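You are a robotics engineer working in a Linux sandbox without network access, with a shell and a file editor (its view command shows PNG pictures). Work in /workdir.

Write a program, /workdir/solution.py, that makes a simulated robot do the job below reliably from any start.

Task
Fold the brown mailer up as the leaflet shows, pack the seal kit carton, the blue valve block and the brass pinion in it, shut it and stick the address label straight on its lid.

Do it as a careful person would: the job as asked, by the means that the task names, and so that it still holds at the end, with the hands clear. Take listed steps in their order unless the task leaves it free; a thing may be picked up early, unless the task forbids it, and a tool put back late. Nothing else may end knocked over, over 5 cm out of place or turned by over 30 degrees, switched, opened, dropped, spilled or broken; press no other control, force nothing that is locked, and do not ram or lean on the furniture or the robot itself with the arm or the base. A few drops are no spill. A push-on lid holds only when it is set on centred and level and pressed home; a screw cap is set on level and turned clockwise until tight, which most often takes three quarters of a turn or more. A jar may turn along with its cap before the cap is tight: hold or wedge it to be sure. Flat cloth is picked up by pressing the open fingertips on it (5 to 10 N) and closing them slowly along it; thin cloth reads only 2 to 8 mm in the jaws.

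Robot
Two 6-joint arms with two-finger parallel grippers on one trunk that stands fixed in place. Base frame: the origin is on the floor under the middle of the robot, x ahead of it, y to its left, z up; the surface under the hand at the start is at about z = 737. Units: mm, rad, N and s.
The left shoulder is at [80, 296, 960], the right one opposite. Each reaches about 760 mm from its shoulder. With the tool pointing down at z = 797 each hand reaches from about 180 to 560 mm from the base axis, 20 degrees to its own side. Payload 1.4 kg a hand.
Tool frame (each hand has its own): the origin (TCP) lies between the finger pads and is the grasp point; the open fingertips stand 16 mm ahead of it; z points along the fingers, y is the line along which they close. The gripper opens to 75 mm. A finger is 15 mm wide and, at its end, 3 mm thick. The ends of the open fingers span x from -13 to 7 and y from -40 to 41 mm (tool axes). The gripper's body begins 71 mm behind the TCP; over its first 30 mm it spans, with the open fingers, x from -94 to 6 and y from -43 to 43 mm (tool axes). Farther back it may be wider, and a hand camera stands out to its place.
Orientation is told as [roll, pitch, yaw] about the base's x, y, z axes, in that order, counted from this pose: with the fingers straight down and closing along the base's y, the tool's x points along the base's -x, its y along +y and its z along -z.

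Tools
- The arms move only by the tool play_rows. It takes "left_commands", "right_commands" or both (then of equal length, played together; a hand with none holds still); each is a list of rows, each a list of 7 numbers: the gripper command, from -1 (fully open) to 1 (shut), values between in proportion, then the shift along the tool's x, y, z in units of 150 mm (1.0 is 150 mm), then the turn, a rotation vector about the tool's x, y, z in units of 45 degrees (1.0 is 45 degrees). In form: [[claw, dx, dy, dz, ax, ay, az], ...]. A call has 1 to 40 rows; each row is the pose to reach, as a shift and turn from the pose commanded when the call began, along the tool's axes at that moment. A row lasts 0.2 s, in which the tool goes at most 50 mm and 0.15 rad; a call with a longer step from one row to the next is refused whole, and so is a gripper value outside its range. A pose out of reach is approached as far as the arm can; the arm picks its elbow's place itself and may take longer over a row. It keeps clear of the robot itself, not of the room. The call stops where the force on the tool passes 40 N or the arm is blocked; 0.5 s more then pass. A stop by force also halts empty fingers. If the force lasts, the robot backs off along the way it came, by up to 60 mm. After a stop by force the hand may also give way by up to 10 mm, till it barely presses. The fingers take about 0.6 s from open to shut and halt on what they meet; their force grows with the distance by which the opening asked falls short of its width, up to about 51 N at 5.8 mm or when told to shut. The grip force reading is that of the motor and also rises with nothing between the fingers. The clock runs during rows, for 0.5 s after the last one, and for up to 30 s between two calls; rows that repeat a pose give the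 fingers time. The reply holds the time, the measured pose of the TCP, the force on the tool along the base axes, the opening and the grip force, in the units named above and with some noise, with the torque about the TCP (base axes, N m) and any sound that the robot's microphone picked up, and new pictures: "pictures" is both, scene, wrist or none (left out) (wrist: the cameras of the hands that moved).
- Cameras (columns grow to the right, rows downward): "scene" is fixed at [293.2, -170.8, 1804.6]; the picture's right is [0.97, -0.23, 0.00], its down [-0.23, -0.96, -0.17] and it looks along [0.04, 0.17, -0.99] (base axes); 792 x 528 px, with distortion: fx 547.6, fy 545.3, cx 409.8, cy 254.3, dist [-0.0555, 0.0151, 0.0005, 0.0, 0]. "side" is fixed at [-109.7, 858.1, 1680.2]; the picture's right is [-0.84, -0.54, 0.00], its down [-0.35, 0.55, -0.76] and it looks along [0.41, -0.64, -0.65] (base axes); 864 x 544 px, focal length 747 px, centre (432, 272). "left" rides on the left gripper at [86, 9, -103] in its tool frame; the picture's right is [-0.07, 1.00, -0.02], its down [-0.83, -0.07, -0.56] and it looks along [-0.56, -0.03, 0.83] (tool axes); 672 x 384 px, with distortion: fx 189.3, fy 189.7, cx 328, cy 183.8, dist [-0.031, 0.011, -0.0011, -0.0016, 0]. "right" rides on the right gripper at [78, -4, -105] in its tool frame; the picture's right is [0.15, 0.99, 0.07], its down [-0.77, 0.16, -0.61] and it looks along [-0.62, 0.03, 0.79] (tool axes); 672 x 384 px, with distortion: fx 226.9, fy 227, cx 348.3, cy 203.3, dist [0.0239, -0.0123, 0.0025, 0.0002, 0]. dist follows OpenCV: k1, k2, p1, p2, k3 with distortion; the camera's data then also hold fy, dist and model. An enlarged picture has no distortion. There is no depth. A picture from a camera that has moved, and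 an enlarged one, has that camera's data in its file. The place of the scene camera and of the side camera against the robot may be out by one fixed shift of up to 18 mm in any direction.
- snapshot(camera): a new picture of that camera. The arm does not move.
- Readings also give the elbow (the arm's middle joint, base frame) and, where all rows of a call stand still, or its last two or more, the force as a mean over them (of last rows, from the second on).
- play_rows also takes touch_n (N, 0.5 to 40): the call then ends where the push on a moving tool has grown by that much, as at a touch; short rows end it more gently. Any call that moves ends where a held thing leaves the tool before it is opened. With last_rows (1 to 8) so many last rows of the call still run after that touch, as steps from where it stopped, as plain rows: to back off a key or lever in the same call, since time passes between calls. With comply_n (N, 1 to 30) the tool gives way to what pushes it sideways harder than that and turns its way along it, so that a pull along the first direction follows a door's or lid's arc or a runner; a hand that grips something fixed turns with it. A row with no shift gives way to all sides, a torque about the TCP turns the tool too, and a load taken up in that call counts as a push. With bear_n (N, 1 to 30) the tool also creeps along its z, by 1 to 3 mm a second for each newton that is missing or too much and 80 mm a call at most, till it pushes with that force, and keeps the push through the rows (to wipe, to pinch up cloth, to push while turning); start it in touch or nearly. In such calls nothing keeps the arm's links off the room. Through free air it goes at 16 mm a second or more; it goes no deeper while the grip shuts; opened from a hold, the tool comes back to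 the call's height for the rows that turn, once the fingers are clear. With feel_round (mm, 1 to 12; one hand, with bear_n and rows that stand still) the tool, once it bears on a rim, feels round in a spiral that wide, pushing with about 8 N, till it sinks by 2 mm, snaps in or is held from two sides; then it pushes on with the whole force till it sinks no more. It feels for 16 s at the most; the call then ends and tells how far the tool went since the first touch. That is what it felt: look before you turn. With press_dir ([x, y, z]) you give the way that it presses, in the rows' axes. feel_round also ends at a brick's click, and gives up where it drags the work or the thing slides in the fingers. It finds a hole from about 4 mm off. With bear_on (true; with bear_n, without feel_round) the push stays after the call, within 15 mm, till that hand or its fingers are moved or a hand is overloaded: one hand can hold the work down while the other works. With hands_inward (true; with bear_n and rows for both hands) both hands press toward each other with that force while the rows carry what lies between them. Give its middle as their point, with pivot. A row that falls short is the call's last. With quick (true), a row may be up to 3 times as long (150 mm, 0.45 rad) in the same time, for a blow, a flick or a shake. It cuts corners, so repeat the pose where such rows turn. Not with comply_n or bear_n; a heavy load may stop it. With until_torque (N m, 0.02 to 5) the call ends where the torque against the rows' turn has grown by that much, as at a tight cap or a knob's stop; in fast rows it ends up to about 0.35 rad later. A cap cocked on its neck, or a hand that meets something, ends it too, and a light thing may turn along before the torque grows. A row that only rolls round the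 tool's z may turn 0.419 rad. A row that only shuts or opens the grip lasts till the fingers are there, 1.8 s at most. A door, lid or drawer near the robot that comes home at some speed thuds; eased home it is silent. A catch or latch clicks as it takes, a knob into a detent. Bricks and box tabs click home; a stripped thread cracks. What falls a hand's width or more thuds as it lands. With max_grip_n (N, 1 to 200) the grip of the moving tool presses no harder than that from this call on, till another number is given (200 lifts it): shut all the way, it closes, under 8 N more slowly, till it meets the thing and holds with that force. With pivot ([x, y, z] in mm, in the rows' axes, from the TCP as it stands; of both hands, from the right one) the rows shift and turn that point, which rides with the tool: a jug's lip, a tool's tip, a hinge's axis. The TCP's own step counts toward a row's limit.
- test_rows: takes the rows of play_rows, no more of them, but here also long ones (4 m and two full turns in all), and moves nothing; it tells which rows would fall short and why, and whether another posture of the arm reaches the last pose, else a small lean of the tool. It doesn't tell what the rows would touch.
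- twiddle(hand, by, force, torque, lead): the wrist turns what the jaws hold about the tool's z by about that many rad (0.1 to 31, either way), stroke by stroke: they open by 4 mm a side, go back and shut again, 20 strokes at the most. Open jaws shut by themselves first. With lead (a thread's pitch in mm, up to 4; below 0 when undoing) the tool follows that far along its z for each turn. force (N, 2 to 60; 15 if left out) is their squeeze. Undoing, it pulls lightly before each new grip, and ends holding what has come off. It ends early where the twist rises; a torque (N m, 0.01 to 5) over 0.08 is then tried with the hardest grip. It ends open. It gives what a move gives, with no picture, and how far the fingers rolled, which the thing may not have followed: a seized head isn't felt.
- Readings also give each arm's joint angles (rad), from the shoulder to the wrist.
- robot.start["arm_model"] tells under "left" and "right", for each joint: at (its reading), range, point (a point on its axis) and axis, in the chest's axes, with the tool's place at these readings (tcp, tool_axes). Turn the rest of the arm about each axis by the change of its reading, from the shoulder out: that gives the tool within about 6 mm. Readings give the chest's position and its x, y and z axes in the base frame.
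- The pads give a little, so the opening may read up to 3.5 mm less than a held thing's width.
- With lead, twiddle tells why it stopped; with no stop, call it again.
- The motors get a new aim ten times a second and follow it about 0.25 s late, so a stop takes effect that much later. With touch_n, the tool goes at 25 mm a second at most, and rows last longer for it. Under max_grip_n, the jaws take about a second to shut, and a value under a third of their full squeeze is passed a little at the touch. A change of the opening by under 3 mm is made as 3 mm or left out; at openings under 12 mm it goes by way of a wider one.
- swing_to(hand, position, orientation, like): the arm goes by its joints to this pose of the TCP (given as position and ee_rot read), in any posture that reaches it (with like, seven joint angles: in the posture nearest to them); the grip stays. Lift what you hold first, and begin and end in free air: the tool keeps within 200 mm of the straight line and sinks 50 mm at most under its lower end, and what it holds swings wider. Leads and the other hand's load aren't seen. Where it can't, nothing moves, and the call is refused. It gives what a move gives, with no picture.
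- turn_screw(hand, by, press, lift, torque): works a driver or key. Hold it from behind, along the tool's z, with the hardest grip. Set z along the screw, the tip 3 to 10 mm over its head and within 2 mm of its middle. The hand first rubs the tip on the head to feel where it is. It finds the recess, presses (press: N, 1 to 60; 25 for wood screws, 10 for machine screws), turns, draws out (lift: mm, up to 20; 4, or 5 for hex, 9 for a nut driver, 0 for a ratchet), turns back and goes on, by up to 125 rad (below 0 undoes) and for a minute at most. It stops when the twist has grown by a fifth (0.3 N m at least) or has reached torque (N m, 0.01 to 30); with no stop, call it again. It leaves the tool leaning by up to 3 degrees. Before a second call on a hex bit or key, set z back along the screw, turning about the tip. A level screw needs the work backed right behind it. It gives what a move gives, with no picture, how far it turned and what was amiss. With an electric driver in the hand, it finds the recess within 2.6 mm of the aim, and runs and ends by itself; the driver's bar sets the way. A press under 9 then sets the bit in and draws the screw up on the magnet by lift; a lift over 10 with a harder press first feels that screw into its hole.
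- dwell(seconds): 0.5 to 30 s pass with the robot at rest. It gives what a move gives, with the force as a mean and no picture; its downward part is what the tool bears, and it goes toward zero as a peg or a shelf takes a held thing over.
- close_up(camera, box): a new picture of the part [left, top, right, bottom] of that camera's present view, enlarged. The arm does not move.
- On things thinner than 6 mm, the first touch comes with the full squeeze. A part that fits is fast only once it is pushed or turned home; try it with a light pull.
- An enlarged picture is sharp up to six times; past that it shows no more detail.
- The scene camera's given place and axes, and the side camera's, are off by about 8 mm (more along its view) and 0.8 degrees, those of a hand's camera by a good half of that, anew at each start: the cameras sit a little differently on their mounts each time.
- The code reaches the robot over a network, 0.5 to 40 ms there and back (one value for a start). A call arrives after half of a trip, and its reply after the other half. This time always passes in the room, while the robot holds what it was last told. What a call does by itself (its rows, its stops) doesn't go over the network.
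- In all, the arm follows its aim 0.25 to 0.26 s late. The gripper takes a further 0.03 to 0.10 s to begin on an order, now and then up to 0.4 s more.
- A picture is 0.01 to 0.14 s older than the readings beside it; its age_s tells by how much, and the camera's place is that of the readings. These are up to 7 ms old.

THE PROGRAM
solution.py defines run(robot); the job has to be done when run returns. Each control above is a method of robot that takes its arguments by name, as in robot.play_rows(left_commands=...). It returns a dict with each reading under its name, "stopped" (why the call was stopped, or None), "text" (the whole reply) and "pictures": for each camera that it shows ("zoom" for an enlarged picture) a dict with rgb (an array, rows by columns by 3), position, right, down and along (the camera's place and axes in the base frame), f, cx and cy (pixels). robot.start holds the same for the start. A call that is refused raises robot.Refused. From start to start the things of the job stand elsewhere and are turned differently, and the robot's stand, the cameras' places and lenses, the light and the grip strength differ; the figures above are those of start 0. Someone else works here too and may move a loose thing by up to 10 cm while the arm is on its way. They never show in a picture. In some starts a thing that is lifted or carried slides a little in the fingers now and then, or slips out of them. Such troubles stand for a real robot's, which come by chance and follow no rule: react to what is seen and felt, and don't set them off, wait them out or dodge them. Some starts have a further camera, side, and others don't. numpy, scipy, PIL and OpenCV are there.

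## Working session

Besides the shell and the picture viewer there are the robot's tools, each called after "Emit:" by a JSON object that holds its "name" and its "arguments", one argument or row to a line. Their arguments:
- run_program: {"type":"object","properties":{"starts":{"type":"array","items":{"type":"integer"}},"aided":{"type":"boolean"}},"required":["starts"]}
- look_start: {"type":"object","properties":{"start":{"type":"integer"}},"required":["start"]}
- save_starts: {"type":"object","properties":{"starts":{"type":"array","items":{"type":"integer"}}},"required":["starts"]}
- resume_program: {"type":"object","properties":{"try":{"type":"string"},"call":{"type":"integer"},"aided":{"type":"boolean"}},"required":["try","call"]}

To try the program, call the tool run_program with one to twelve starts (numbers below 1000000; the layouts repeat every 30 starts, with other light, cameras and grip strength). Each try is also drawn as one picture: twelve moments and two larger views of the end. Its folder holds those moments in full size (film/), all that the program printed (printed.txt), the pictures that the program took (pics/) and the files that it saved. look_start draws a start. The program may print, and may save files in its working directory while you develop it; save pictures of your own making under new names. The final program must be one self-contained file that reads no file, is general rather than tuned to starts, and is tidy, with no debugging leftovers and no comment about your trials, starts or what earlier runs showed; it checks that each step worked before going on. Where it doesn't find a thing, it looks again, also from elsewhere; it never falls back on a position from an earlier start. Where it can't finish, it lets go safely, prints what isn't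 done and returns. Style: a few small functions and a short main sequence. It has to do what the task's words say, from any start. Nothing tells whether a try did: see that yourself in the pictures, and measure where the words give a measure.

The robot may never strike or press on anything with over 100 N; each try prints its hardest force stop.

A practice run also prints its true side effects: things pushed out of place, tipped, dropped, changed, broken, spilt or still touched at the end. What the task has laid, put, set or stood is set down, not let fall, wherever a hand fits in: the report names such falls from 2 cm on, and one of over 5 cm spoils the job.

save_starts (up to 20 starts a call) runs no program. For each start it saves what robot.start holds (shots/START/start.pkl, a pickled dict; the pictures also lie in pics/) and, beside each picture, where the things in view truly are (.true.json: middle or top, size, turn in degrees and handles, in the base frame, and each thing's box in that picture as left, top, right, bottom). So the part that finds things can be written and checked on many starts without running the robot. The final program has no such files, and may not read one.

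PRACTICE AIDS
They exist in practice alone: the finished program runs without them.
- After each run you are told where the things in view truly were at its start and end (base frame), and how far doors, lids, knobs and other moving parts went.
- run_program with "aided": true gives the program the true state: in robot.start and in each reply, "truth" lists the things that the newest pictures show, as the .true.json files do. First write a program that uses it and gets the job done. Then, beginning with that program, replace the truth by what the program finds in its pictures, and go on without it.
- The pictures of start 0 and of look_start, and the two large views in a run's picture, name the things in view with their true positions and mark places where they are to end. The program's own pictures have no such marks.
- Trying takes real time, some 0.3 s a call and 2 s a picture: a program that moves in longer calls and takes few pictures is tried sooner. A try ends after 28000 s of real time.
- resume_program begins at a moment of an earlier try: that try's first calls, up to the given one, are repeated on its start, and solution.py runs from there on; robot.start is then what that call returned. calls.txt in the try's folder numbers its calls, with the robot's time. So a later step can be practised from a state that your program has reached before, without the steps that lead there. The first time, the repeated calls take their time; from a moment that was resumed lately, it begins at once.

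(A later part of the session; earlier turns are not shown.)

Emit:
{"name": "run_program", "arguments": {
  "starts": [107,98,201,108,109,110,112,113,117,118,119,150],
  "aided": true
}}

```text
start 107: the program ran to its end; ended at 755 s after 475 calls; force stops 0; side effects: none; picture: runs/094_start107/film.png
truly, at the start (base frame, mm): brown mailer middle [334.0, -25.0, 746.0], turned -76.0 degrees; seal kit carton middle [594.0, 393.0, 753.0], turned -43.0 degrees; brown mailer inside top [338.0, -24.0, 747.0], turned -76.0 degrees; blue valve block middle [390.0, 244.0, 752.0], turned -166.0 degrees; brass pinion middle [470.0, 312.0, 752.0], turned 55.0 degrees; address label middle [443.0, -427.0, 819.0], turned -101.0 degrees; brown mailer front wall middle [235.0, -50.0, 746.0], turned to 0.0 degrees (shut 90.0, open 0.0); brown mailer left inner wall middle [279.0, 192.0, 746.0], turned to 0.0 degrees (shut 90.0, open 0.0); brown mailer right front ear middle [269.0, -181.0, 746.0], turned to -0.0 degrees (shut 90.0, open 0.0); brown mailer left wall top middle [289.0, 154.0, 746.0], turned to 0.0 degrees (shut 90.0, open 0.0); brown mailer right outer wall middle [370.0, -166.0, 746.0], turned to -0.0 degrees (shut 90.0, open 0.0); brown mailer left outer wall middle [299.0, 116.0, 746.0], turned to 0.0 degrees (shut 90.0, open 0.0); brown mailer left back ear middle [400.0, 131.0, 746.0], turned to 0.0 degrees (shut 90.0, open 0.0); brown mailer left front ear middle [202.0, 81.0, 746.0], turned to -0.0 degrees (shut 90.0, open 0.0); brown mailer right wall top middle [380.0, -204.0, 746.0], turned to 0.0 degrees (shut 90.0, open 0.0); brown mailer back wall middle [434.0, 0.0, 746.0], turned to -0.0 degrees (shut 90.0, open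 0.0)
truly, at the end (base frame, mm): brown mailer middle [431.0, 5.0, 746.0], turned -83.0 degrees; seal kit carton middle [437.0, -40.0, 756.0], turned 7.0 degrees; brown mailer inside top [435.0, 5.0, 747.0], turned -83.0 degrees; blue valve block middle [431.0, 56.0, 755.0], turned -174.0 degrees; brass pinion middle [428.0, 14.0, 755.0], turned 48.0 degrees; address label middle [434.0, 1.0, 819.0], turned -83.0 degrees
truly, parts that move: brown mailer front wall turns from 90 (shut) to 0 (open) degrees: 0 at the start, 0 to 148.4 on the way, 89.3 at the end; brown mailer left inner wall turns from 90 (shut) to 0 (open) degrees: 0 at the start, -0.3 to 104.9 on the way, 97.2 at the end; brown mailer right front ear turns from 90 (shut) to 0 (open) degrees: -0 at the start, -33.2 to 161.9 on the way, 89.6 at the end; brown mailer left wall top turns from 90 (shut) to 0 (open) degrees: 0 at the start, -0.9 to 99.1 on the way, 82.2 at the end; brown mailer right outer wall turns from 90 (shut) to 0 (open) degrees: -0 at the start, -6.1 to 90.2 on the way, 89.7 at the end; brown mailer left outer wall turns from 90 (shut) to 0 (open) degrees: 0 at the start, -5.1 to 90.2 on the way, 89.7 at the end; brown mailer left back ear turns from 90 (shut) to 0 (open) degrees: 0 at the start, 0 to 154.2 on the way, 89.6 at the end; brown mailer left front ear turns from 90 (shut) to 0 (open) degrees: -0 at the start, -33.4 to 156 on the way, 89.6 at the end

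start 98: the program ran to its end; ended at 769 s after 467 calls; force stops 0; side effects: none; picture: runs/094_start98/film.png
truly, at the start (base frame, mm): brown mailer middle [347.0, 216.0, 741.0], turned -86.0 degrees; seal kit carton middle [601.0, 447.0, 747.0], turned 86.0 degrees; brown mailer inside top [351.0, 216.0, 742.0], turned -86.0 degrees; blue valve block middle [457.0, 568.0, 747.0], turned -110.0 degrees; brass pinion middle [258.0, 573.0, 747.0], turned 55.0 degrees; address label middle [633.0, -50.0, 814.0], turned -107.0 degrees; brown mailer right front ear middle [255.0, 73.0, 741.0], turned to -0.0 degrees (shut 90.0, open 0.0); brown mailer right outer wall middle [357.0, 71.0, 741.0], turned to -0.0 degrees (shut 90.0, open 0.0); brown mailer right wall top middle [360.0, 31.0, 741.0], turned to 0.0 degrees (shut 90.0, open 0.0); brown mailer right inner wall middle [363.0, -8.0, 741.0], turned to 0.0 degrees (shut 90.0, open 0.0); brown mailer front wall middle [244.0, 208.0, 741.0], turned to 0.0 degrees (shut 90.0, open 0.0); brown mailer left outer wall middle [336.0, 360.0, 741.0], turned to 0.0 degrees (shut 90.0, open 0.0); brown mailer right back ear middle [458.0, 88.0, 741.0], turned to 0.0 degrees (shut 90.0, open 0.0); brown mailer left front ear middle [235.0, 343.0, 741.0], turned to -0.0 degrees (shut 90.0, open 0.0); brown mailer left wall top middle [333.0, 400.0, 741.0], turned to 0.0 degrees (shut 90.0, open 0.0); brown mailer left inner wall middle [330.0, 439.0, 741.0], turned to 0.0 degrees (shut 90.0, open 0.0)
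truly, at the end (base frame, mm): brown mailer middle [419.0, 8.0, 741.0], turned -86.0 degrees; seal kit carton middle [429.0, -35.0, 750.0], turned 3.0 degrees; blue valve block middle [418.0, 58.0, 750.0], turned -177.0 degrees; brass pinion middle [416.0, 16.0, 750.0], turned 1.0 degrees; address label middle [422.0, 8.0, 813.0], turned -86.0 degrees
truly, parts that move: brown mailer right front ear turns from 90 (shut) to 0 (open) degrees: -0 at the start, -19.9 to 158.3 on the way, 89.6 at the end; brown mailer right outer wall turns from 90 (shut) to 0 (open) degrees: -0 at the start, -4.7 to 90.3 on the way, 89.7 at the end; brown mailer right wall top turns from 90 (shut) to 0 (open) degrees: 0 at the start, -0.7 to 99.2 on the way, 80.9 at the end; brown mailer right inner wall turns from 90 (shut) to 0 (open) degrees: 0 at the start, -0.4 to 108.4 on the way, 98.5 at the end; brown mailer front wall turns from 90 (shut) to 0 (open) degrees: 0 at the start, 0 to 143.3 on the way, 89.3 at the end; brown mailer left outer wall turns from 90 (shut) to 0 (open) degrees: 0 at the start, -5 to 90.1 on the way, 89.7 at the end; brown mailer right back ear turns from 90 (shut) to 0 (open) degrees: 0 at the start, 0 to 162.3 on the way, 89.6 at the end; brown mailer left front ear turns from 90 (shut) to 0 (open) degrees: -0 at the start, -18.4 to 161 on the way, 89.6 at the end

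start 201: the program ran to its end; ended at 854 s after 504 calls; force stops 0; side effects: none; picture: runs/094_start201/film.png
truly, at the start (base frame, mm): brown mailer middle [265.0, 191.0, 736.0], turned -111.0 degrees; seal kit carton middle [384.0, 546.0, 742.0], turned -26.0 degrees; brown mailer inside top [269.0, 190.0, 738.0], turned -111.0 degrees; blue valve block middle [125.0, 603.0, 743.0], turned 21.0 degrees; brass pinion middle [259.0, 638.0, 743.0], turned -5.0 degrees; address label middle [359.0, -210.0, 810.0], turned -84.0 degrees; brown mailer right back ear middle [311.0, 29.0, 736.0], turned to 0.0 degrees (shut 90.0, open 0.0); brown mailer right outer wall middle [213.0, 56.0, 736.0], turned to -0.0 degrees (shut 90.0, open 0.0); brown mailer right wall top middle [199.0, 19.0, 736.0], turned to 0.0 degrees (shut 90.0, open 0.0); brown mailer right inner wall middle [185.0, -18.0, 736.0], turned to 0.0 degrees (shut 90.0, open 0.0); brown mailer right lid wing middle [412.0, 2.0, 736.0], turned to 0.0 degrees (shut 90.0, open 0.0); brown mailer back wall middle [361.0, 155.0, 736.0], turned to -0.0 degrees (shut 90.0, open 0.0); brown mailer right front ear middle [122.0, 102.0, 736.0], turned to -0.0 degrees (shut 90.0, open 0.0); brown mailer lid middle [456.0, 118.0, 736.0], turned to -0.0 degrees (shut 90.0, open 0.0); label feeder middle [394.0, -206.0, 772.0], turned -84.0 degrees; brown mailer front wall middle [169.0, 228.0, 736.0], turned to 0.0 degrees (shut 90.0, open 0.0)
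truly, at the end (base frame, mm): brown mailer middle [464.0, 48.0, 736.0], turned -77.0 degrees; seal kit carton middle [471.0, 5.0, 745.0], turned 12.0 degrees; brown mailer inside top [468.0, 49.0, 738.0], turned -77.0 degrees; blue valve block middle [453.0, 99.0, 746.0], turned 12.0 degrees; brass pinion middle [458.0, 59.0, 746.0], turned -69.0 degrees; address label middle [469.0, 48.0, 809.0], turned -77.0 degrees
truly, parts that move: brown mailer right back ear turns from 90 (shut) to 0 (open) degrees: 0 at the start, 0 to 156.1 on the way, 89.6 at the end; brown mailer right outer wall turns from 90 (shut) to 0 (open) degrees: -0 at the start, -6.9 to 90.3 on the way, 89.7 at the end; brown mailer right wall top turns from 90 (shut) to 0 (open) degrees: 0 at the start, -1.6 to 98.7 on the way, 80.5 at the end; brown mailer right inner wall turns from 90 (shut) to 0 (open) degrees: 0 at the start, -1.1 to 107 on the way, 98.8 at the end; brown mailer right lid wing turns from 90 (shut) to 0 (open) degrees: 0 at the start, 0 to 172 on the way, 103.1 at the end; brown mailer back wall turns from 90 (shut) to 0 (open) degrees: -0 at the start, -0.1 to 91.1 on the way, 91 at the end; brown mailer right front ear turns from 90 (shut) to 0 (open) degrees: -0 at the start, -40.2 to 154.5 on the way, 89.6 at the end; brown mailer lid turns from 90 (shut) to 0 (open) degrees: -0 at the start, -4 to 91 on the way, 91 at the end

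start 108: the program ran to its end; ended at 853 s after 538 calls; force stops 0; side effects: none; picture: runs/094_start108/film.png
truly, at the start (base frame, mm): brown mailer middle [471.0, -160.0, 739.0], turned -14.0 degrees; seal kit carton middle [484.0, 259.0, 746.0], turned 49.0 degrees; brown mailer inside top [472.0, -156.0, 741.0], turned -14.0 degrees; blue valve block middle [345.0, 196.0, 746.0], turned -17.0 degrees; brass pinion middle [588.0, 262.0, 746.0], turned -21.0 degrees; address label middle [443.0, -501.0, 813.0], turned -132.0 degrees; label feeder middle [469.0, -524.0, 775.0], turned -132.0 degrees; brown mailer left front ear middle [316.0, -226.0, 739.0], turned to -0.0 degrees (shut 90.0, open 0.0); brown mailer front wall middle [447.0, -259.0, 739.0], turned to 0.0 degrees (shut 90.0, open 0.0); brown mailer left outer wall middle [331.0, -125.0, 739.0], turned to -0.0 degrees (shut 90.0, open 0.0); brown mailer left wall top middle [292.0, -116.0, 739.0], turned to 0.0 degrees (shut 90.0, open 0.0); brown mailer left inner wall middle [254.0, -106.0, 739.0], turned to 0.0 degrees (shut 90.0, open 0.0)
truly, at the end (base frame, mm): brown mailer middle [382.0, 3.0, 739.0], turned -98.0 degrees; seal kit carton middle [377.0, -41.0, 749.0], turned -7.0 degrees; brown mailer inside top [386.0, 2.0, 741.0], turned -98.0 degrees; blue valve block middle [390.0, 51.0, 749.0], turned -8.0 degrees; brass pinion middle [380.0, 10.0, 749.0], turned -107.0 degrees; address label middle [381.0, 0.0, 812.0], turned -98.0 degrees
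truly, parts that move: brown mailer left front ear turns from 90 (shut) to 0 (open) degrees: -0 at the start, -37.9 to 159.9 on the way, 89.6 at the end; brown mailer front wall turns from 90 (shut) to 0 (open) degrees: 0 at the start, 0 to 149.3 on the way, 89.3 at the end; brown mailer left outer wall turns from 90 (shut) to 0 (open) degrees: -0 at the start, -6.8 to 90.3 on the way, 89.7 at the end; brown mailer left wall top turns from 90 (shut) to 0 (open) degrees: 0 at the start, -1.6 to 99.3 on the way, 80.8 at the end; brown mailer left inner wall turns from 90 (shut) to 0 (open) degrees: 0 at the start, -1 to 106.7 on the way, 98.5 at the end; brown mailer left lid wing turns from 90 (shut) to 0 (open) degrees: 0 at the start, 0 to 172 on the way, 103.1 at the end; brown mailer tuck flap turns from 90 (shut) to 0 (open) degrees: -0 at the start, -0.8 to 114.2 on the way, 88.6 at the end; brown mailer lid turns from 90 (shut) to 0 (open) degrees: 0 at the start, -2.4 to 91 on the way, 91 at the end

start 109: the program ran to its end; ended at 897 s after 549 calls; force stops 0; side effects: none; picture: runs/094_start109/film.png
truly, at the start (base frame, mm): brown mailer middle [264.0, -83.0, 737.0], turned -96.0 degrees; seal kit carton middle [299.0, 236.0, 743.0], turned 71.0 degrees; brown mailer inside top [267.0, -83.0, 738.0], turned -96.0 degrees; blue valve block middle [414.0, 262.0, 743.0], turned 177.0 degrees; brass pinion middle [572.0, 254.0, 743.0], turned 87.0 degrees; address label middle [385.0, -507.0, 810.0], turned -71.0 degrees; brown mailer right back ear middle [349.0, -228.0, 737.0], turned to 0.0 degrees (shut 90.0, open 0.0); brown mailer back wall middle [366.0, -94.0, 737.0], turned to -0.0 degrees (shut 90.0, open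 0.0); brown mailer right lid wing middle [453.0, -230.0, 737.0], turned to 0.0 degrees (shut 90.0, open 0.0); brown mailer right outer wall middle [247.0, -227.0, 737.0], turned to -0.0 degrees (shut 90.0, open 0.0); brown mailer lid middle [467.0, -106.0, 737.0], turned to -0.0 degrees (shut 90.0, open 0.0); brown mailer right wall top middle [243.0, -266.0, 737.0], turned to 0.0 degrees (shut 90.0, open 0.0); brown mailer left inner wall middle [289.0, 140.0, 737.0], turned to 0.0 degrees (shut 90.0, open 0.0); brown mailer left wall top middle [284.0, 101.0, 737.0], turned to 0.0 degrees (shut 90.0, open 0.0); brown mailer right inner wall middle [238.0, -306.0, 737.0], turned to 0.0 degrees (shut 90.0, open 0.0); brown mailer left outer wall middle [280.0, 61.0, 737.0], turned to 0.0 degrees (shut 90.0, open 0.0)
truly, at the end (base frame, mm): brown mailer middle [447.0, 14.0, 737.0], turned -76.0 degrees; seal kit carton middle [457.0, -27.0, 746.0], turned 15.0 degrees; brown mailer inside top [451.0, 15.0, 738.0], turned -76.0 degrees; blue valve block middle [434.0, 66.0, 746.0], turned -167.0 degrees; brass pinion middle [436.0, 25.0, 746.0], turned 52.0 degrees; address label middle [449.0, 12.0, 809.0], turned -76.0 degrees
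truly, parts that move: brown mailer right back ear turns from 90 (shut) to 0 (open) degrees: 0 at the start, 0 to 157.6 on the way, 89.6 at the end; brown mailer back wall turns from 90 (shut) to 0 (open) degrees: -0 at the start, -0 to 91.1 on the way, 91 at the end; brown mailer right lid wing turns from 90 (shut) to 0 (open) degrees: 0 at the start, 0 to 172 on the way, 103.1 at the end; brown mailer right outer wall turns from 90 (shut) to 0 (open) degrees: -0 at the start, -4.7 to 90 on the way, 89.7 at the end; brown mailer lid turns from 90 (shut) to 0 (open) degrees: -0 at the start, -4.3 to 91.5 on the way, 91 at the end; brown mailer right wall top turns from 90 (shut) to 0 (open) degrees: 0 at the start, -0.7 to 99.1 on the way, 82.4 at the end; brown mailer left inner wall turns from 90 (shut) to 0 (open) degrees: 0 at the start, -0.7 to 110 on the way, 100.7 at the end; brown mailer left wall top turns from 90 (shut) to 0 (open) degrees: 0 at the start, -1.3 to 88.7 on the way, 78.7 at the end

start 110: the program ran to its end; ended at 868 s after 589 calls; force stops 0; side effects: none; picture: runs/094_start110/film.png
truly, at the start (base frame, mm): brown mailer middle [414.0, -131.0, 738.0], turned -103.0 degrees; seal kit carton middle [449.0, 311.0, 745.0], turned 6.0 degrees; brown mailer inside top [418.0, -132.0, 740.0], turned -103.0 degrees; blue valve block middle [613.0, 108.0, 745.0], turned 14.0 degrees; brass pinion middle [464.0, 188.0, 745.0], turned -50.0 degrees; address label middle [426.0, -537.0, 812.0], turned -88.0 degrees; brown mailer right front ear middle [286.0, -240.0, 738.0], turned to -0.0 degrees (shut 90.0, open 0.0); brown mailer front wall middle [314.0, -108.0, 738.0], turned to 0.0 degrees (shut 90.0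, open 0.0); brown mailer right outer wall middle [383.0, -272.0, 738.0], turned to -0.0 degrees (shut 90.0, open 0.0); brown mailer right wall top middle [374.0, -311.0, 738.0], turned to 0.0 degrees (shut 90.0, open 0.0); brown mailer right inner wall middle [365.0, -350.0, 738.0], turned to 0.0 degrees (shut 90.0, open 0.0); brown mailer left front ear middle [345.0, 23.0, 738.0], turned to -0.0 degrees (shut 90.0, open 0.0); brown mailer right back ear middle [484.0, -285.0, 738.0], turned to 0.0 degrees (shut 90.0, open 0.0); brown mailer back wall middle [515.0, -153.0, 738.0], turned to -0.0 degrees (shut 90.0, open 0.0); brown mailer left outer wall middle [446.0, 11.0, 738.0], turned to 0.0 degrees (shut 90.0, open 0.0); brown mailer left wall top middle [455.0, 50.0, 738.0], turned to 0.0 degrees (shut 90.0, open 0.0)
truly, at the end (base frame, mm): brown mailer middle [441.0, 3.0, 738.0], turned -74.0 degrees; seal kit carton middle [456.0, -37.0, 748.0], turned 17.0 degrees; brown mailer inside top [445.0, 4.0, 740.0], turned -74.0 degrees; blue valve block middle [429.0, 53.0, 748.0], turned 16.0 degrees; brass pinion middle [428.0, 10.0, 748.0], turned -67.0 degrees; address label middle [442.0, 2.0, 811.0], turned -74.0 degrees
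truly, parts that move: brown mailer right front ear turns from 90 (shut) to 0 (open) degrees: -0 at the start, -41.9 to 156.1 on the way, 89.6 at the end; brown mailer front wall turns from 90 (shut) to 0 (open) degrees: 0 at the start, 0 to 150.3 on the way, 89.4 at the end; brown mailer right outer wall turns from 90 (shut) to 0 (open) degrees: -0 at the start, -7 to 90.3 on the way, 89.7 at the end; brown mailer right wall top turns from 90 (shut) to 0 (open) degrees: 0 at the start, -1.6 to 99.5 on the way, 82.4 at the end; brown mailer right inner wall turns from 90 (shut) to 0 (open) degrees: 0 at the start, -1.1 to 107.6 on the way, 97 at the end; brown mailer left front ear turns from 90 (shut) to 0 (open) degrees: -0 at the start, -41.9 to 157.4 on the way, 89.6 at the end; brown mailer right back ear turns from 90 (shut) to 0 (open) degrees: 0 at the start, 0 to 156.4 on the way, 89.6 at the end; brown mailer back wall turns from 90 (shut) to 0 (open) degrees: -0 at the start, -0 to 91.1 on the way, 91 at the end

start 112: the program ran to its end; ended at 729 s after 461 calls; force stops 0; side effects: none; picture: runs/094_start112/film.png
truly, at the start (base frame, mm): brown mailer middle [347.0, -32.0, 747.0], turned -74.0 degrees; seal kit carton middle [377.0, 300.0, 754.0], turned 3.0 degrees; brown mailer inside top [351.0, -31.0, 749.0], turned -74.0 degrees; blue valve block middle [545.0, 286.0, 753.0], turned 140.0 degrees; brass pinion middle [531.0, 369.0, 754.0], turned -157.0 degrees; address label middle [533.0, -412.0, 821.0], turned -88.0 degrees; brown mailer front wall middle [248.0, -60.0, 747.0], turned to 0.0 degrees (shut 90.0, open 0.0); brown mailer left inner wall middle [287.0, 184.0, 747.0], turned to 0.0 degrees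 (shut 90.0, open 0.0); brown mailer left front ear middle [213.0, 71.0, 747.0], turned to -0.0 degrees (shut 90.0, open 0.0); brown mailer left wall top middle [298.0, 146.0, 747.0], turned to 0.0 degrees (shut 90.0, open 0.0); brown mailer right front ear middle [285.0, -190.0, 747.0], turned to -0.0 degrees (shut 90.0, open 0.0); brown mailer left outer wall middle [308.0, 107.0, 747.0], turned to 0.0 degrees (shut 90.0, open 0.0); brown mailer left back ear middle [409.0, 125.0, 747.0], turned to 0.0 degrees (shut 90.0, open 0.0); brown mailer right outer wall middle [386.0, -172.0, 747.0], turned to -0.0 degrees (shut 90.0, open 0.0); brown mailer back wall middle [447.0, -5.0, 747.0], turned to -0.0 degrees (shut 90.0, open 0.0); brown mailer left lid wing middle [511.0, 143.0, 747.0], turned to 0.0 degrees (shut 90.0, open 0.0)
truly, at the end (base frame, mm): brown mailer middle [395.0, -19.0, 747.0], turned -88.0 degrees; seal kit carton middle [393.0, -62.0, 757.0], turned 1.0 degrees; brown mailer inside top [399.0, -19.0, 749.0], turned -88.0 degrees; blue valve block middle [393.0, 32.0, 756.0], turned -179.0 degrees; brass pinion middle [393.0, -8.0, 757.0], turned 180.0 degrees; address label middle [394.0, -19.0, 820.0], turned -89.0 degrees
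truly, parts that move: brown mailer front wall turns from 90 (shut) to 0 (open) degrees: 0 at the start, 0 to 152.5 on the way, 89.3 at the end; brown mailer left inner wall turns from 90 (shut) to 0 (open) degrees: 0 at the start, -0.6 to 106.7 on the way, 97.6 at the end; brown mailer left front ear turns from 90 (shut) to 0 (open) degrees: -0 at the start, -50 to 157.9 on the way, 89.6 at the end; brown mailer left wall top turns from 90 (shut) to 0 (open) degrees: 0 at the start, -1.1 to 98.2 on the way, 81.8 at the end; brown mailer right front ear turns from 90 (shut) to 0 (open) degrees: -0 at the start, -50 to 159.3 on the way, 89.6 at the end; brown mailer left outer wall turns from 90 (shut) to 0 (open) degrees: 0 at the start, -6.3 to 90.3 on the way, 89.7 at the end; brown mailer left back ear turns from 90 (shut) to 0 (open) degrees: 0 at the start, 0 to 155.9 on the way, 89.6 at the end; brown mailer right outer wall turns from 90 (shut) to 0 (open) degrees: -0 at the start, -5.8 to 90.2 on the way, 89.7 at the end

start 113: the program ran to its end; ended at 913 s after 576 calls; force stops 0; side effects: none; picture: runs/094_start113/film.png
truly, at the start (base frame, mm): brown mailer middle [398.0, 85.0, 741.0], turned -74.0 degrees; seal kit carton middle [375.0, 445.0, 748.0], turned -70.0 degrees; brown mailer inside top [402.0, 86.0, 742.0], turned -74.0 degrees; blue valve block middle [726.0, 424.0, 747.0], turned 169.0 degrees; brass pinion middle [438.0, 317.0, 748.0], turned -149.0 degrees; address label middle [338.0, -362.0, 814.0], turned -127.0 degrees; brown mailer right front ear middle [338.0, -73.0, 741.0], turned to -0.0 degrees (shut 90.0, open 0.0); brown mailer front wall middle [299.0, 56.0, 741.0], turned to 0.0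 degrees (shut 90.0, open 0.0); brown mailer right outer wall middle [438.0, -54.0, 741.0], turned to -0.0 degrees (shut 90.0, open 0.0); brown mailer right wall top middle [449.0, -93.0, 741.0], turned to 0.0 degrees (shut 90.0, open 0.0); brown mailer left wall top middle [347.0, 263.0, 741.0], turned to 0.0 degrees (shut 90.0, open 0.0); brown mailer left outer wall middle [358.0, 224.0, 741.0], turned to 0.0 degrees (shut 90.0, open 0.0); brown mailer left inner wall middle [336.0, 300.0, 741.0], turned to 0.0 degrees (shut 90.0, open 0.0); brown mailer left front ear middle [263.0, 187.0, 741.0], turned to -0.0 degrees (shut 90.0, open 0.0); brown mailer right inner wall middle [460.0, -130.0, 741.0], turned to 0.0 degrees (shut 90.0, open 0.0); brown mailer left back ear middle [458.0, 243.0, 741.0], turned to 0.0 degrees (shut 90.0, open 0.0)
truly, at the end (base frame, mm): brown mailer middle [429.0, 15.0, 741.0], turned -90.0 degrees; seal kit carton middle [428.0, -27.0, 751.0], turned 0.0 degrees; blue valve block middle [435.0, 69.0, 750.0], turned -180.0 degrees; brass pinion middle [422.0, 29.0, 751.0], turned 166.0 degrees; address label middle [431.0, 13.0, 813.0], turned -89.0 degrees; label feeder middle [366.0, -383.0, 777.0], turned -127.0 degrees
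truly, parts that move: brown mailer right front ear turns from 90 (shut) to 0 (open) degrees: -0 at the start, -22.4 to 157.4 on the way, 89.6 at the end; brown mailer front wall turns from 90 (shut) to 0 (open) degrees: 0 at the start, 0 to 145 on the way, 89.3 at the end; brown mailer right outer wall turns from 90 (shut) to 0 (open) degrees: -0 at the start, -6.4 to 90.3 on the way, 89.6 at the end; brown mailer right wall top turns from 90 (shut) to 0 (open) degrees: 0 at the start, -1.3 to 99.3 on the way, 86.2 at the end; brown mailer left wall top turns from 90 (shut) to 0 (open) degrees: 0 at the start, -1.2 to 90.1 on the way, 81.8 at the end; brown mailer left outer wall turns from 90 (shut) to 0 (open) degrees: 0 at the start, -6.1 to 90.3 on the way, 89.7 at the end; brown mailer left inner wall turns from 90 (shut) to 0 (open) degrees: 0 at the start, -0.7 to 111.7 on the way, 97.6 at the end; brown mailer left front ear turns from 90 (shut) to 0 (open) degrees: -0 at the start, -23.3 to 159.1 on the way, 89.6 at the end

start 117: the program ran to its end; ended at 860 s after 547 calls; force stops 0; side effects: none; picture: runs/094_start117/film.png
truly, at the start (base frame, mm): brown mailer middle [357.0, -125.0, 750.0], turned -108.0 degrees; seal kit carton middle [558.0, 311.0, 756.0], turned 155.0 degrees; brown mailer inside top [361.0, -127.0, 751.0], turned -108.0 degrees; blue valve block middle [375.0, 172.0, 757.0], turned -75.0 degrees; brass pinion middle [493.0, 224.0, 757.0], turned 25.0 degrees; address label middle [273.0, -517.0, 823.0], turned -86.0 degrees; brown mailer front wall middle [259.0, -93.0, 750.0], turned to 0.0 degrees (shut 90.0, open 0.0); brown mailer right front ear middle [218.0, -221.0, 750.0], turned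 to -0.0 degrees (shut 90.0, open 0.0); brown mailer right outer wall middle [311.0, -263.0, 750.0], turned to -0.0 degrees (shut 90.0, open 0.0); brown mailer left front ear middle [303.0, 35.0, 750.0], turned to -0.0 degrees (shut 90.0, open 0.0); brown mailer back wall middle [455.0, -158.0, 750.0], turned to -0.0 degrees (shut 90.0, open 0.0); brown mailer left inner wall middle [428.0, 87.0, 750.0], turned to 0.0 degrees (shut 90.0, open 0.0); brown mailer left wall top middle [415.0, 50.0, 750.0], turned to 0.0 degrees (shut 90.0, open 0.0); brown mailer right wall top middle [298.0, -301.0, 750.0], turned to 0.0 degrees (shut 90.0, open 0.0); brown mailer left outer wall middle [403.0, 12.0, 750.0], turned to 0.0 degrees (shut 90.0, open 0.0); brown mailer right back ear middle [411.0, -286.0, 750.0], turned to 0.0 degrees (shut 90.0, open 0.0)
truly, at the end (base frame, mm): brown mailer middle [455.0, 54.0, 750.0], turned -67.0 degrees; seal kit carton middle [475.0, 15.0, 759.0], turned -157.0 degrees; brown mailer inside top [459.0, 55.0, 751.0], turned -67.0 degrees; blue valve block middle [440.0, 100.0, 760.0], turned 21.0 degrees; brass pinion middle [448.0, 59.0, 760.0], turned 44.0 degrees; address label middle [458.0, 52.0, 822.0], turned -67.0 degrees; label feeder middle [308.0, -515.0, 786.0], turned -86.0 degrees
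truly, parts that move: brown mailer front wall turns from 90 (shut) to 0 (open) degrees: 0 at the start, 0 to 149.5 on the way, 89.4 at the end; brown mailer right front ear turns from 90 (shut) to 0 (open) degrees: -0 at the start, -38.1 to 157.8 on the way, 89.6 at the end; brown mailer right outer wall turns from 90 (shut) to 0 (open) degrees: -0 at the start, -6.6 to 90.2 on the way, 89.7 at the end; brown mailer left front ear turns from 90 (shut) to 0 (open) degrees: -0 at the start, -38 to 159.1 on the way, 89.6 at the end; brown mailer back wall turns from 90 (shut) to 0 (open) degrees: -0 at the start, -0 to 91.1 on the way, 90.8 at the end; brown mailer left inner wall turns from 90 (shut) to 0 (open) degrees: 0 at the start, -0.8 to 107.3 on the way, 99.1 at the end; brown mailer left wall top turns from 90 (shut) to 0 (open) degrees: 0 at the start, -1.2 to 92.9 on the way, 80.2 at the end; brown mailer right wall top turns from 90 (shut) to 0 (open) degrees: 0 at the start, -1.5 to 99.2 on the way, 79.9 at the end

start 118: the program ran to its end; ended at 766 s after 470 calls; force stops 0; side effects: none; picture: runs/094_start118/film.png
truly, at the start (base frame, mm): brown mailer middle [322.0, -18.0, 736.0], turned -126.0 degrees; seal kit carton middle [498.0, 336.0, 742.0], turned 21.0 degrees; brown mailer inside top [325.0, -20.0, 737.0], turned -126.0 degrees; blue valve block middle [346.0, 431.0, 743.0], turned -49.0 degrees; brass pinion middle [396.0, 256.0, 742.0], turned 153.0 degrees; address label middle [338.0, -347.0, 809.0], turned -103.0 degrees; brown mailer left front ear middle [318.0, 151.0, 736.0], turned to -0.0 degrees (shut 90.0, open 0.0); brown mailer back wall middle [406.0, -78.0, 736.0], turned to -0.0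 degrees (shut 90.0, open 0.0); brown mailer right outer wall middle [237.0, -136.0, 736.0], turned to -0.0 degrees (shut 90.0, open 0.0); brown mailer right back ear middle [326.0, -187.0, 736.0], turned to 0.0 degrees (shut 90.0, open 0.0); brown mailer left wall top middle [430.0, 132.0, 736.0], turned to 0.0 degrees (shut 90.0, open 0.0); brown mailer left inner wall middle [452.0, 164.0, 736.0], turned to 0.0 degrees (shut 90.0, open 0.0); brown mailer left outer wall middle [406.0, 100.0, 736.0], turned to 0.0 degrees (shut 90.0, open 0.0); brown mailer front wall middle [238.0, 42.0, 736.0], turned to 0.0 degrees (shut 90.0, open 0.0); brown mailer right wall top middle [214.0, -168.0, 736.0], turned to 0.0 degrees (shut 90.0, open 0.0); brown mailer right front ear middle [160.0, -68.0, 736.0], turned to -0.0 degrees (shut 90.0, open 0.0)
truly, at the end (base frame, mm): brown mailer middle [447.0, 42.0, 736.0], turned -77.0 degrees; seal kit carton middle [459.0, 0.0, 745.0], turned 14.0 degrees; brown mailer inside top [451.0, 43.0, 737.0], turned -77.0 degrees; blue valve block middle [436.0, 93.0, 746.0], turned 13.0 degrees; brass pinion middle [445.0, 50.0, 745.0], turned 109.0 degrees; address label middle [449.0, 40.0, 808.0], turned -77.0 degrees
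truly, parts that move: brown mailer left front ear turns from 90 (shut) to 0 (open) degrees: -0 at the start, -39.2 to 158.2 on the way, 89.6 at the end; brown mailer back wall turns from 90 (shut) to 0 (open) degrees: -0 at the start, -0.1 to 91.1 on the way, 91 at the end; brown mailer right outer wall turns from 90 (shut) to 0 (open) degrees: -0 at the start, -6.5 to 90.3 on the way, 89.7 at the end; brown mailer right back ear turns from 90 (shut) to 0 (open) degrees: 0 at the start, 0 to 157 on the way, 89.6 at the end; brown mailer left wall top turns from 90 (shut) to 0 (open) degrees: 0 at the start, -1.4 to 91.6 on the way, 80.7 at the end; brown mailer left inner wall turns from 90 (shut) to 0 (open) degrees: 0 at the start, -0.9 to 109.2 on the way, 98.7 at the end; brown mailer left outer wall turns from 90 (shut) to 0 (open) degrees: 0 at the start, -6.2 to 90.1 on the way, 89.7 at the end; brown mailer front wall turns from 90 (shut) to 0 (open) degrees: 0 at the start, 0 to 149.7 on the way, 89.3 at the end

start 119: the program ran to its end; ended at 747 s after 473 calls; force stops 0; side effects: none; picture: runs/094_start119/film.png
truly, at the start (base frame, mm): brown mailer middle [333.0, -107.0, 744.0], turned -100.0 degrees; seal kit carton middle [384.0, 313.0, 752.0], turned -161.0 degrees; brown mailer inside top [337.0, -108.0, 746.0], turned -100.0 degrees; blue valve block middle [525.0, 216.0, 751.0], turned 70.0 degrees; brass pinion middle [414.0, 174.0, 751.0], turned -143.0 degrees; address label middle [477.0, -460.0, 818.0], turned -129.0 degrees; brown mailer front wall middle [231.0, -89.0, 744.0], turned to 0.0 degrees (shut 90.0, open 0.0); brown mailer right outer wall middle [308.0, -250.0, 744.0], turned to 0.0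 degrees (shut 90.0, open 0.0); brown mailer right front ear middle [209.0, -223.0, 744.0], turned to 0.0 degrees (shut 90.0, open 0.0); brown mailer back wall middle [434.0, -124.0, 744.0], turned to -0.0 degrees (shut 90.0, open 0.0); brown mailer right wall top middle [301.0, -289.0, 744.0], turned to 0.0 degrees (shut 90.0, open 0.0); brown mailer right back ear middle [410.0, -257.0, 744.0], turned to 0.0 degrees (shut 90.0, open 0.0); brown mailer left outer wall middle [357.0, 36.0, 744.0], turned to 0.0 degrees (shut 90.0, open 0.0); brown mailer left front ear middle [255.0, 43.0, 744.0], turned to -0.0 degrees (shut 90.0, open 0.0); brown mailer right inner wall middle [295.0, -328.0, 744.0], turned to 0.0 degrees (shut 90.0, open 0.0); brown mailer left back ear middle [456.0, 9.0, 744.0], turned to 0.0 degrees (shut 90.0, open 0.0)
truly, at the end (base frame, mm): brown mailer middle [400.0, 18.0, 744.0], turned -85.0 degrees; seal kit carton middle [407.0, -23.0, 755.0], turned -174.0 degrees; brown mailer inside top [404.0, 19.0, 746.0], turned -85.0 degrees; blue valve block middle [401.0, 68.0, 754.0], turned 5.0 degrees; brass pinion middle [395.0, 29.0, 754.0], turned 178.0 degrees; address label middle [391.0, 16.0, 817.0], turned -84.0 degrees
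truly, parts that move: brown mailer front wall turns from 90 (shut) to 0 (open) degrees: 0 at the start, 0 to 150.8 on the way, 89.3 at the end; brown mailer right outer wall turns from 90 (shut) to 0 (open) degrees: 0 at the start, -7.2 to 90.3 on the way, 89.6 at the end; brown mailer right front ear turns from 90 (shut) to 0 (open) degrees: 0 at the start, -43.4 to 157.2 on the way, 89.6 at the end; brown mailer back wall turns from 90 (shut) to 0 (open) degrees: -0 at the start, -0 to 91.1 on the way, 91 at the end; brown mailer right wall top turns from 90 (shut) to 0 (open) degrees: 0 at the start, -1.6 to 99.4 on the way, 85.2 at the end; brown mailer right back ear turns from 90 (shut) to 0 (open) degrees: 0 at the start, 0 to 156 on the way, 89.6 at the end; brown mailer left outer wall turns from 90 (shut) to 0 (open) degrees: 0 at the start, -5.2 to 90.1 on the way, 89.7 at the end; brown mailer left front ear turns from 90 (shut) to 0 (open) degrees: -0 at the start, -43.4 to 156.5 on the way, 89.6 at the end

start 150: the program ran to its end; ended at 752 s after 475 calls; force stops 0; side effects: none; picture: runs/094_start150/film.png
truly, at the start (base frame, mm): brown mailer middle [382.0, 16.0, 739.0], turned -96.0 degrees; seal kit carton middle [328.0, 345.0, 746.0], turned 45.0 degrees; brown mailer inside top [386.0, 15.0, 740.0], turned -96.0 degrees; blue valve block middle [480.0, 296.0, 745.0], turned -13.0 degrees; brass pinion middle [250.0, 260.0, 745.0], turned 61.0 degrees; address label middle [371.0, -345.0, 812.0], turned -84.0 degrees; label feeder middle [406.0, -342.0, 775.0], turned -84.0 degrees; brown mailer left front ear middle [296.0, 161.0, 739.0], turned to -0.0 degrees (shut 90.0, open 0.0); brown mailer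 left inner wall middle [407.0, 238.0, 739.0], turned to 0.0 degrees (shut 90.0, open 0.0); brown mailer left wall top middle [403.0, 199.0, 739.0], turned to 0.0 degrees (shut 90.0, open 0.0); brown mailer left outer wall middle [399.0, 160.0, 739.0], turned to 0.0 degrees (shut 90.0, open 0.0); brown mailer front wall middle [280.0, 27.0, 739.0], turned to 0.0 degrees (shut 90.0, open 0.0); brown mailer left back ear middle [499.0, 138.0, 739.0], turned to 0.0 degrees (shut 90.0, open 0.0); brown mailer right inner wall middle [357.0, -207.0, 739.0], turned to 0.0 degrees (shut 90.0, open 0.0); brown mailer right wall top middle [362.0, -168.0, 739.0], turned to 0.0 degrees (shut 90.0, open 0.0); brown mailer back wall middle [485.0, 4.0, 739.0], turned to -0.0 degrees (shut 90.0, open 0.0)
truly, at the end (base frame, mm): brown mailer middle [435.0, 84.0, 739.0], turned -77.0 degrees; seal kit carton middle [446.0, 40.0, 749.0], turned 12.0 degrees; brown mailer inside top [439.0, 85.0, 740.0], turned -77.0 degrees; blue valve block middle [427.0, 135.0, 748.0], turned 12.0 degrees; brass pinion middle [429.0, 94.0, 748.0], turned -3.0 degrees; address label middle [435.0, 81.0, 811.0], turned -78.0 degrees
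truly, parts that move: brown mailer left front ear turns from 90 (shut) to 0 (open) degrees: -0 at the start, -39.4 to 163.9 on the way, 89.6 at the end; brown mailer left inner wall turns from 90 (shut) to 0 (open) degrees: 0 at the start, -1 to 110.4 on the way, 99.7 at the end; brown mailer left wall top turns from 90 (shut) to 0 (open) degrees: 0 at the start, -1.6 to 89.7 on the way, 79.6 at the end; brown mailer left outer wall turns from 90 (shut) to 0 (open) degrees: 0 at the start, -6 to 90.3 on the way, 89.7 at the end; brown mailer front wall turns from 90 (shut) to 0 (open) degrees: 0 at the start, 0 to 149.6 on the way, 89.3 at the end; brown mailer left back ear turns from 90 (shut) to 0 (open) degrees: 0 at the start, 0 to 159 on the way, 89.6 at the end; brown mailer right inner wall turns from 90 (shut) to 0 (open) degrees: 0 at the start, -1.1 to 102.7 on the way, 99.3 at the end; brown mailer right wall top turns from 90 (shut) to 0 (open) degrees: 0 at the start, -1.6 to 99.4 on the way, 80.1 at the end
```

```bash
cd /workdir && tail -n 15 /tmp/bash_jobs.1000/010030f673a1/stdout; ./sm 094 230 | grep -v "held thing"
```

```text
15 L10 (360,20,25) 8a 8c (330,60,-5) 12 7 12 12 12c (440,20,5) 19 35 37 38 8 (440,20,15) 7 32
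16 L14 (360,220,20) 6a 1a 6 6 (310,140,-10) 7 7 7c (430,40,5) 10 37 37 39 8 (450,20,15) 6 32
17 L14 (360,-20,-25) 9b 13d (350,0,0) 12 12 12 12 12b (410,0,0) 14 36 36 40 6 13 33
18 L31 (390,0,-5) 10b 17a 26 26 20 11 8a 12 30 34 38 4 11 39
19 L13 (370,180,10) 9a 9c 9 9 (300,140,-5) 10 10 4c (420,20,0) 33 35 35 37 9 (450,20,15) 8 35
20 L41 (400,-20,5) 15a 22a 30 30 9 16 11a 22 29 29 30 (430,0,0) 11 (440,0,15) 7 32
21 L8 (320,80,-20) -2b (320,100,-25) -2d (300,100,-5) -5 (290,120,-5) -4 (290,140,-20) 8 7 (320,100,-25) 1c (430,140,10) 8 (440,40,5) 32 37 37 7 13 30
22 L17 (380,20,-10) 11b 11a 11 11 12 11 9b (390,-20,-5) 11 28 33 39 7 10 33
23 L12 (390,40,-5) 10b 19a 24 16 17 14 12a (430,20,0) 8 39 39 40 9 13 29
24 L10 (330,80,-20) 8b (350,80,-25) 7d (310,140,0) 5 5 (300,140,-5) 11 11 6c (400,80,15) 9 (420,20,0) 37 37 39 9 13 34
25 L31 (370,20,-15) 15b 12d 15 11 16 8 7b (420,20,0) 30 39 39 39 9 (430,20,15) 6 25
26 L26 (410,0,0) 10a 15a 34 34 8 9 5a 26 35 35 35 6 13 35
27 L17 (370,-20,10) 11a 10c 11 12 14 14 10b (410,0,0) 28 36 36 41 10 (440,40,20) 6 24
28 L12 (370,40,-15) 13b 11d 13 12 14 13 12b (440,40,5) 6 36 36 36 5 11 34
29 L39 (380,60,-10) 13b 13b 13 12 13 11 13b (400,20,0) 18 31 31 36 7 11 38
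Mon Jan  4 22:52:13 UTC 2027
# runs/094_start98: == end call 462, drags 1, lifts 6, presses 2
VERDICT label [ 3. -0.2 73.5] 0.0 2 lid [ 0. 0. 72.5] LIW=96 LLW=103 LWT=83 RIW=98 RLW=103 RWT=81
# runs/094_start107: == end call 470, drags 2, lifts 6, presses 2
VERDICT label [ 2.5 -4.3 74.5] 0.0 2 lid [ 0. 0. 72.5] LIW=97 LLW=103 LWT=82 RIW=98 RLW=103 RWT=82
# runs/094_start108: == end call 533, drags 6, lifts 6, presses 2
VERDICT label [-0.6 -3.1 74.5] 0.0 2 lid [ 0. 0. 72.5] LIW=98 LLW=103 LWT=81 RLW=103
# runs/094_start109: == end call 544, drags 5, lifts 6, presses 2
VERDICT label [ 1.5 -2.4 73.5] 0.0 2 lid [ 0. 0. 71.5] LIW=101 LLW=103 LWT=79 RIW=97 RLW=103 RWT=82
# runs/094_start110: == end call 580, drags 4, lifts 6, presses 2
RETRY Failed(Refused('it found no way there; nothing moved')) survey:877 nudge_feeder:1540 travel:700 swing:253 swing:251
RETRY Failed(Refused('it found no way there; nothing moved')) survey:877 nudge_feeder:1540 travel:700 swing:253 swing:251
VERDICT label [ 0.7 -1.2 74.5] 0.0 2 lid [ 0. 0. 72.5] LIW=98 LLW=103 LWT=81 RIW=97 RLW=103 RWT=82
# runs/094_start112: == end call 456, drags 1, lifts 6, presses 2
VERDICT label [-1. 0. 74.5] -1.0 2 lid [ 0. 0. 72.5] LIW=98 LLW=103 LWT=82 RIW=96 RLW=103 RWT=84
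# runs/094_start113: == end call 570, drags 4, lifts 6, presses 2
VERDICT label [ 2. -2. 73.5] 1.0 2 lid [ 1. 0. 71.5] LIW=98 LLW=103 LWT=82 RIW=93 RLW=103 RWT=86
# runs/094_start117: == end call 542, drags 6, lifts 6, presses 2
VERDICT label [ 2. -3. 73.5] 0.0 2 lid [ 0.9 -0.4 71.5] LIW=99 LLW=103 LWT=80 RIW=99 RLW=103 RWT=80
# runs/094_start118: == end call 465, drags 1, lifts 6, presses 2
VERDICT label [ 1.5 -2.4 73.5] 0.0 2 lid [ 0. 0. 72.5] LIW=99 LLW=103 LWT=81 RIW=99 RLW=103 RWT=80
# runs/094_start119: == end call 468, drags 1, lifts 6, presses 2
VERDICT label [-9.1 -1.2 74.5] 1.0 2 lid [ 0. 0. 72.5] LIW=98 LLW=103 LWT=81 RIW=94 RLW=103 RWT=85
# runs/094_start150: == end call 470, drags 1, lifts 6, presses 2
VERDICT label [-0.7 -2.9 73.5] -1.0 2 lid [ 0. 0. 71.5] LIW=100 LLW=103 LWT=80 RIW=99 RLW=103 RWT=80
# runs/094_start201: == end call 499, drags 3, lifts 6, presses 3
NOTE 9 9 right hand : row 9 (row 9: the arm would meet the robot's body; short by 6.0 mm and 0.017 rad)
NOTE 1 10 right hand : row 1 (row 1: the arm would meet the robot's body; short by 12.0 mm and 0.017 rad)
NOTE 5 9 right hand : row 5 (row 5: the arm would meet the robot's body; short by 3.0 mm and 0.0 rad)
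NOTE 2 4 right hand : row 2 (row 2: the arm would meet the robot's body; short by 6.0 mm and 0.0 rad)
VERDICT label [ 4.9 -1.1 74.5] 0.0 2 lid [ 0.2 1. 72.5] LIW=95 LLW=103 LWT=85 RIW=99 RLW=103 RWT=80
```

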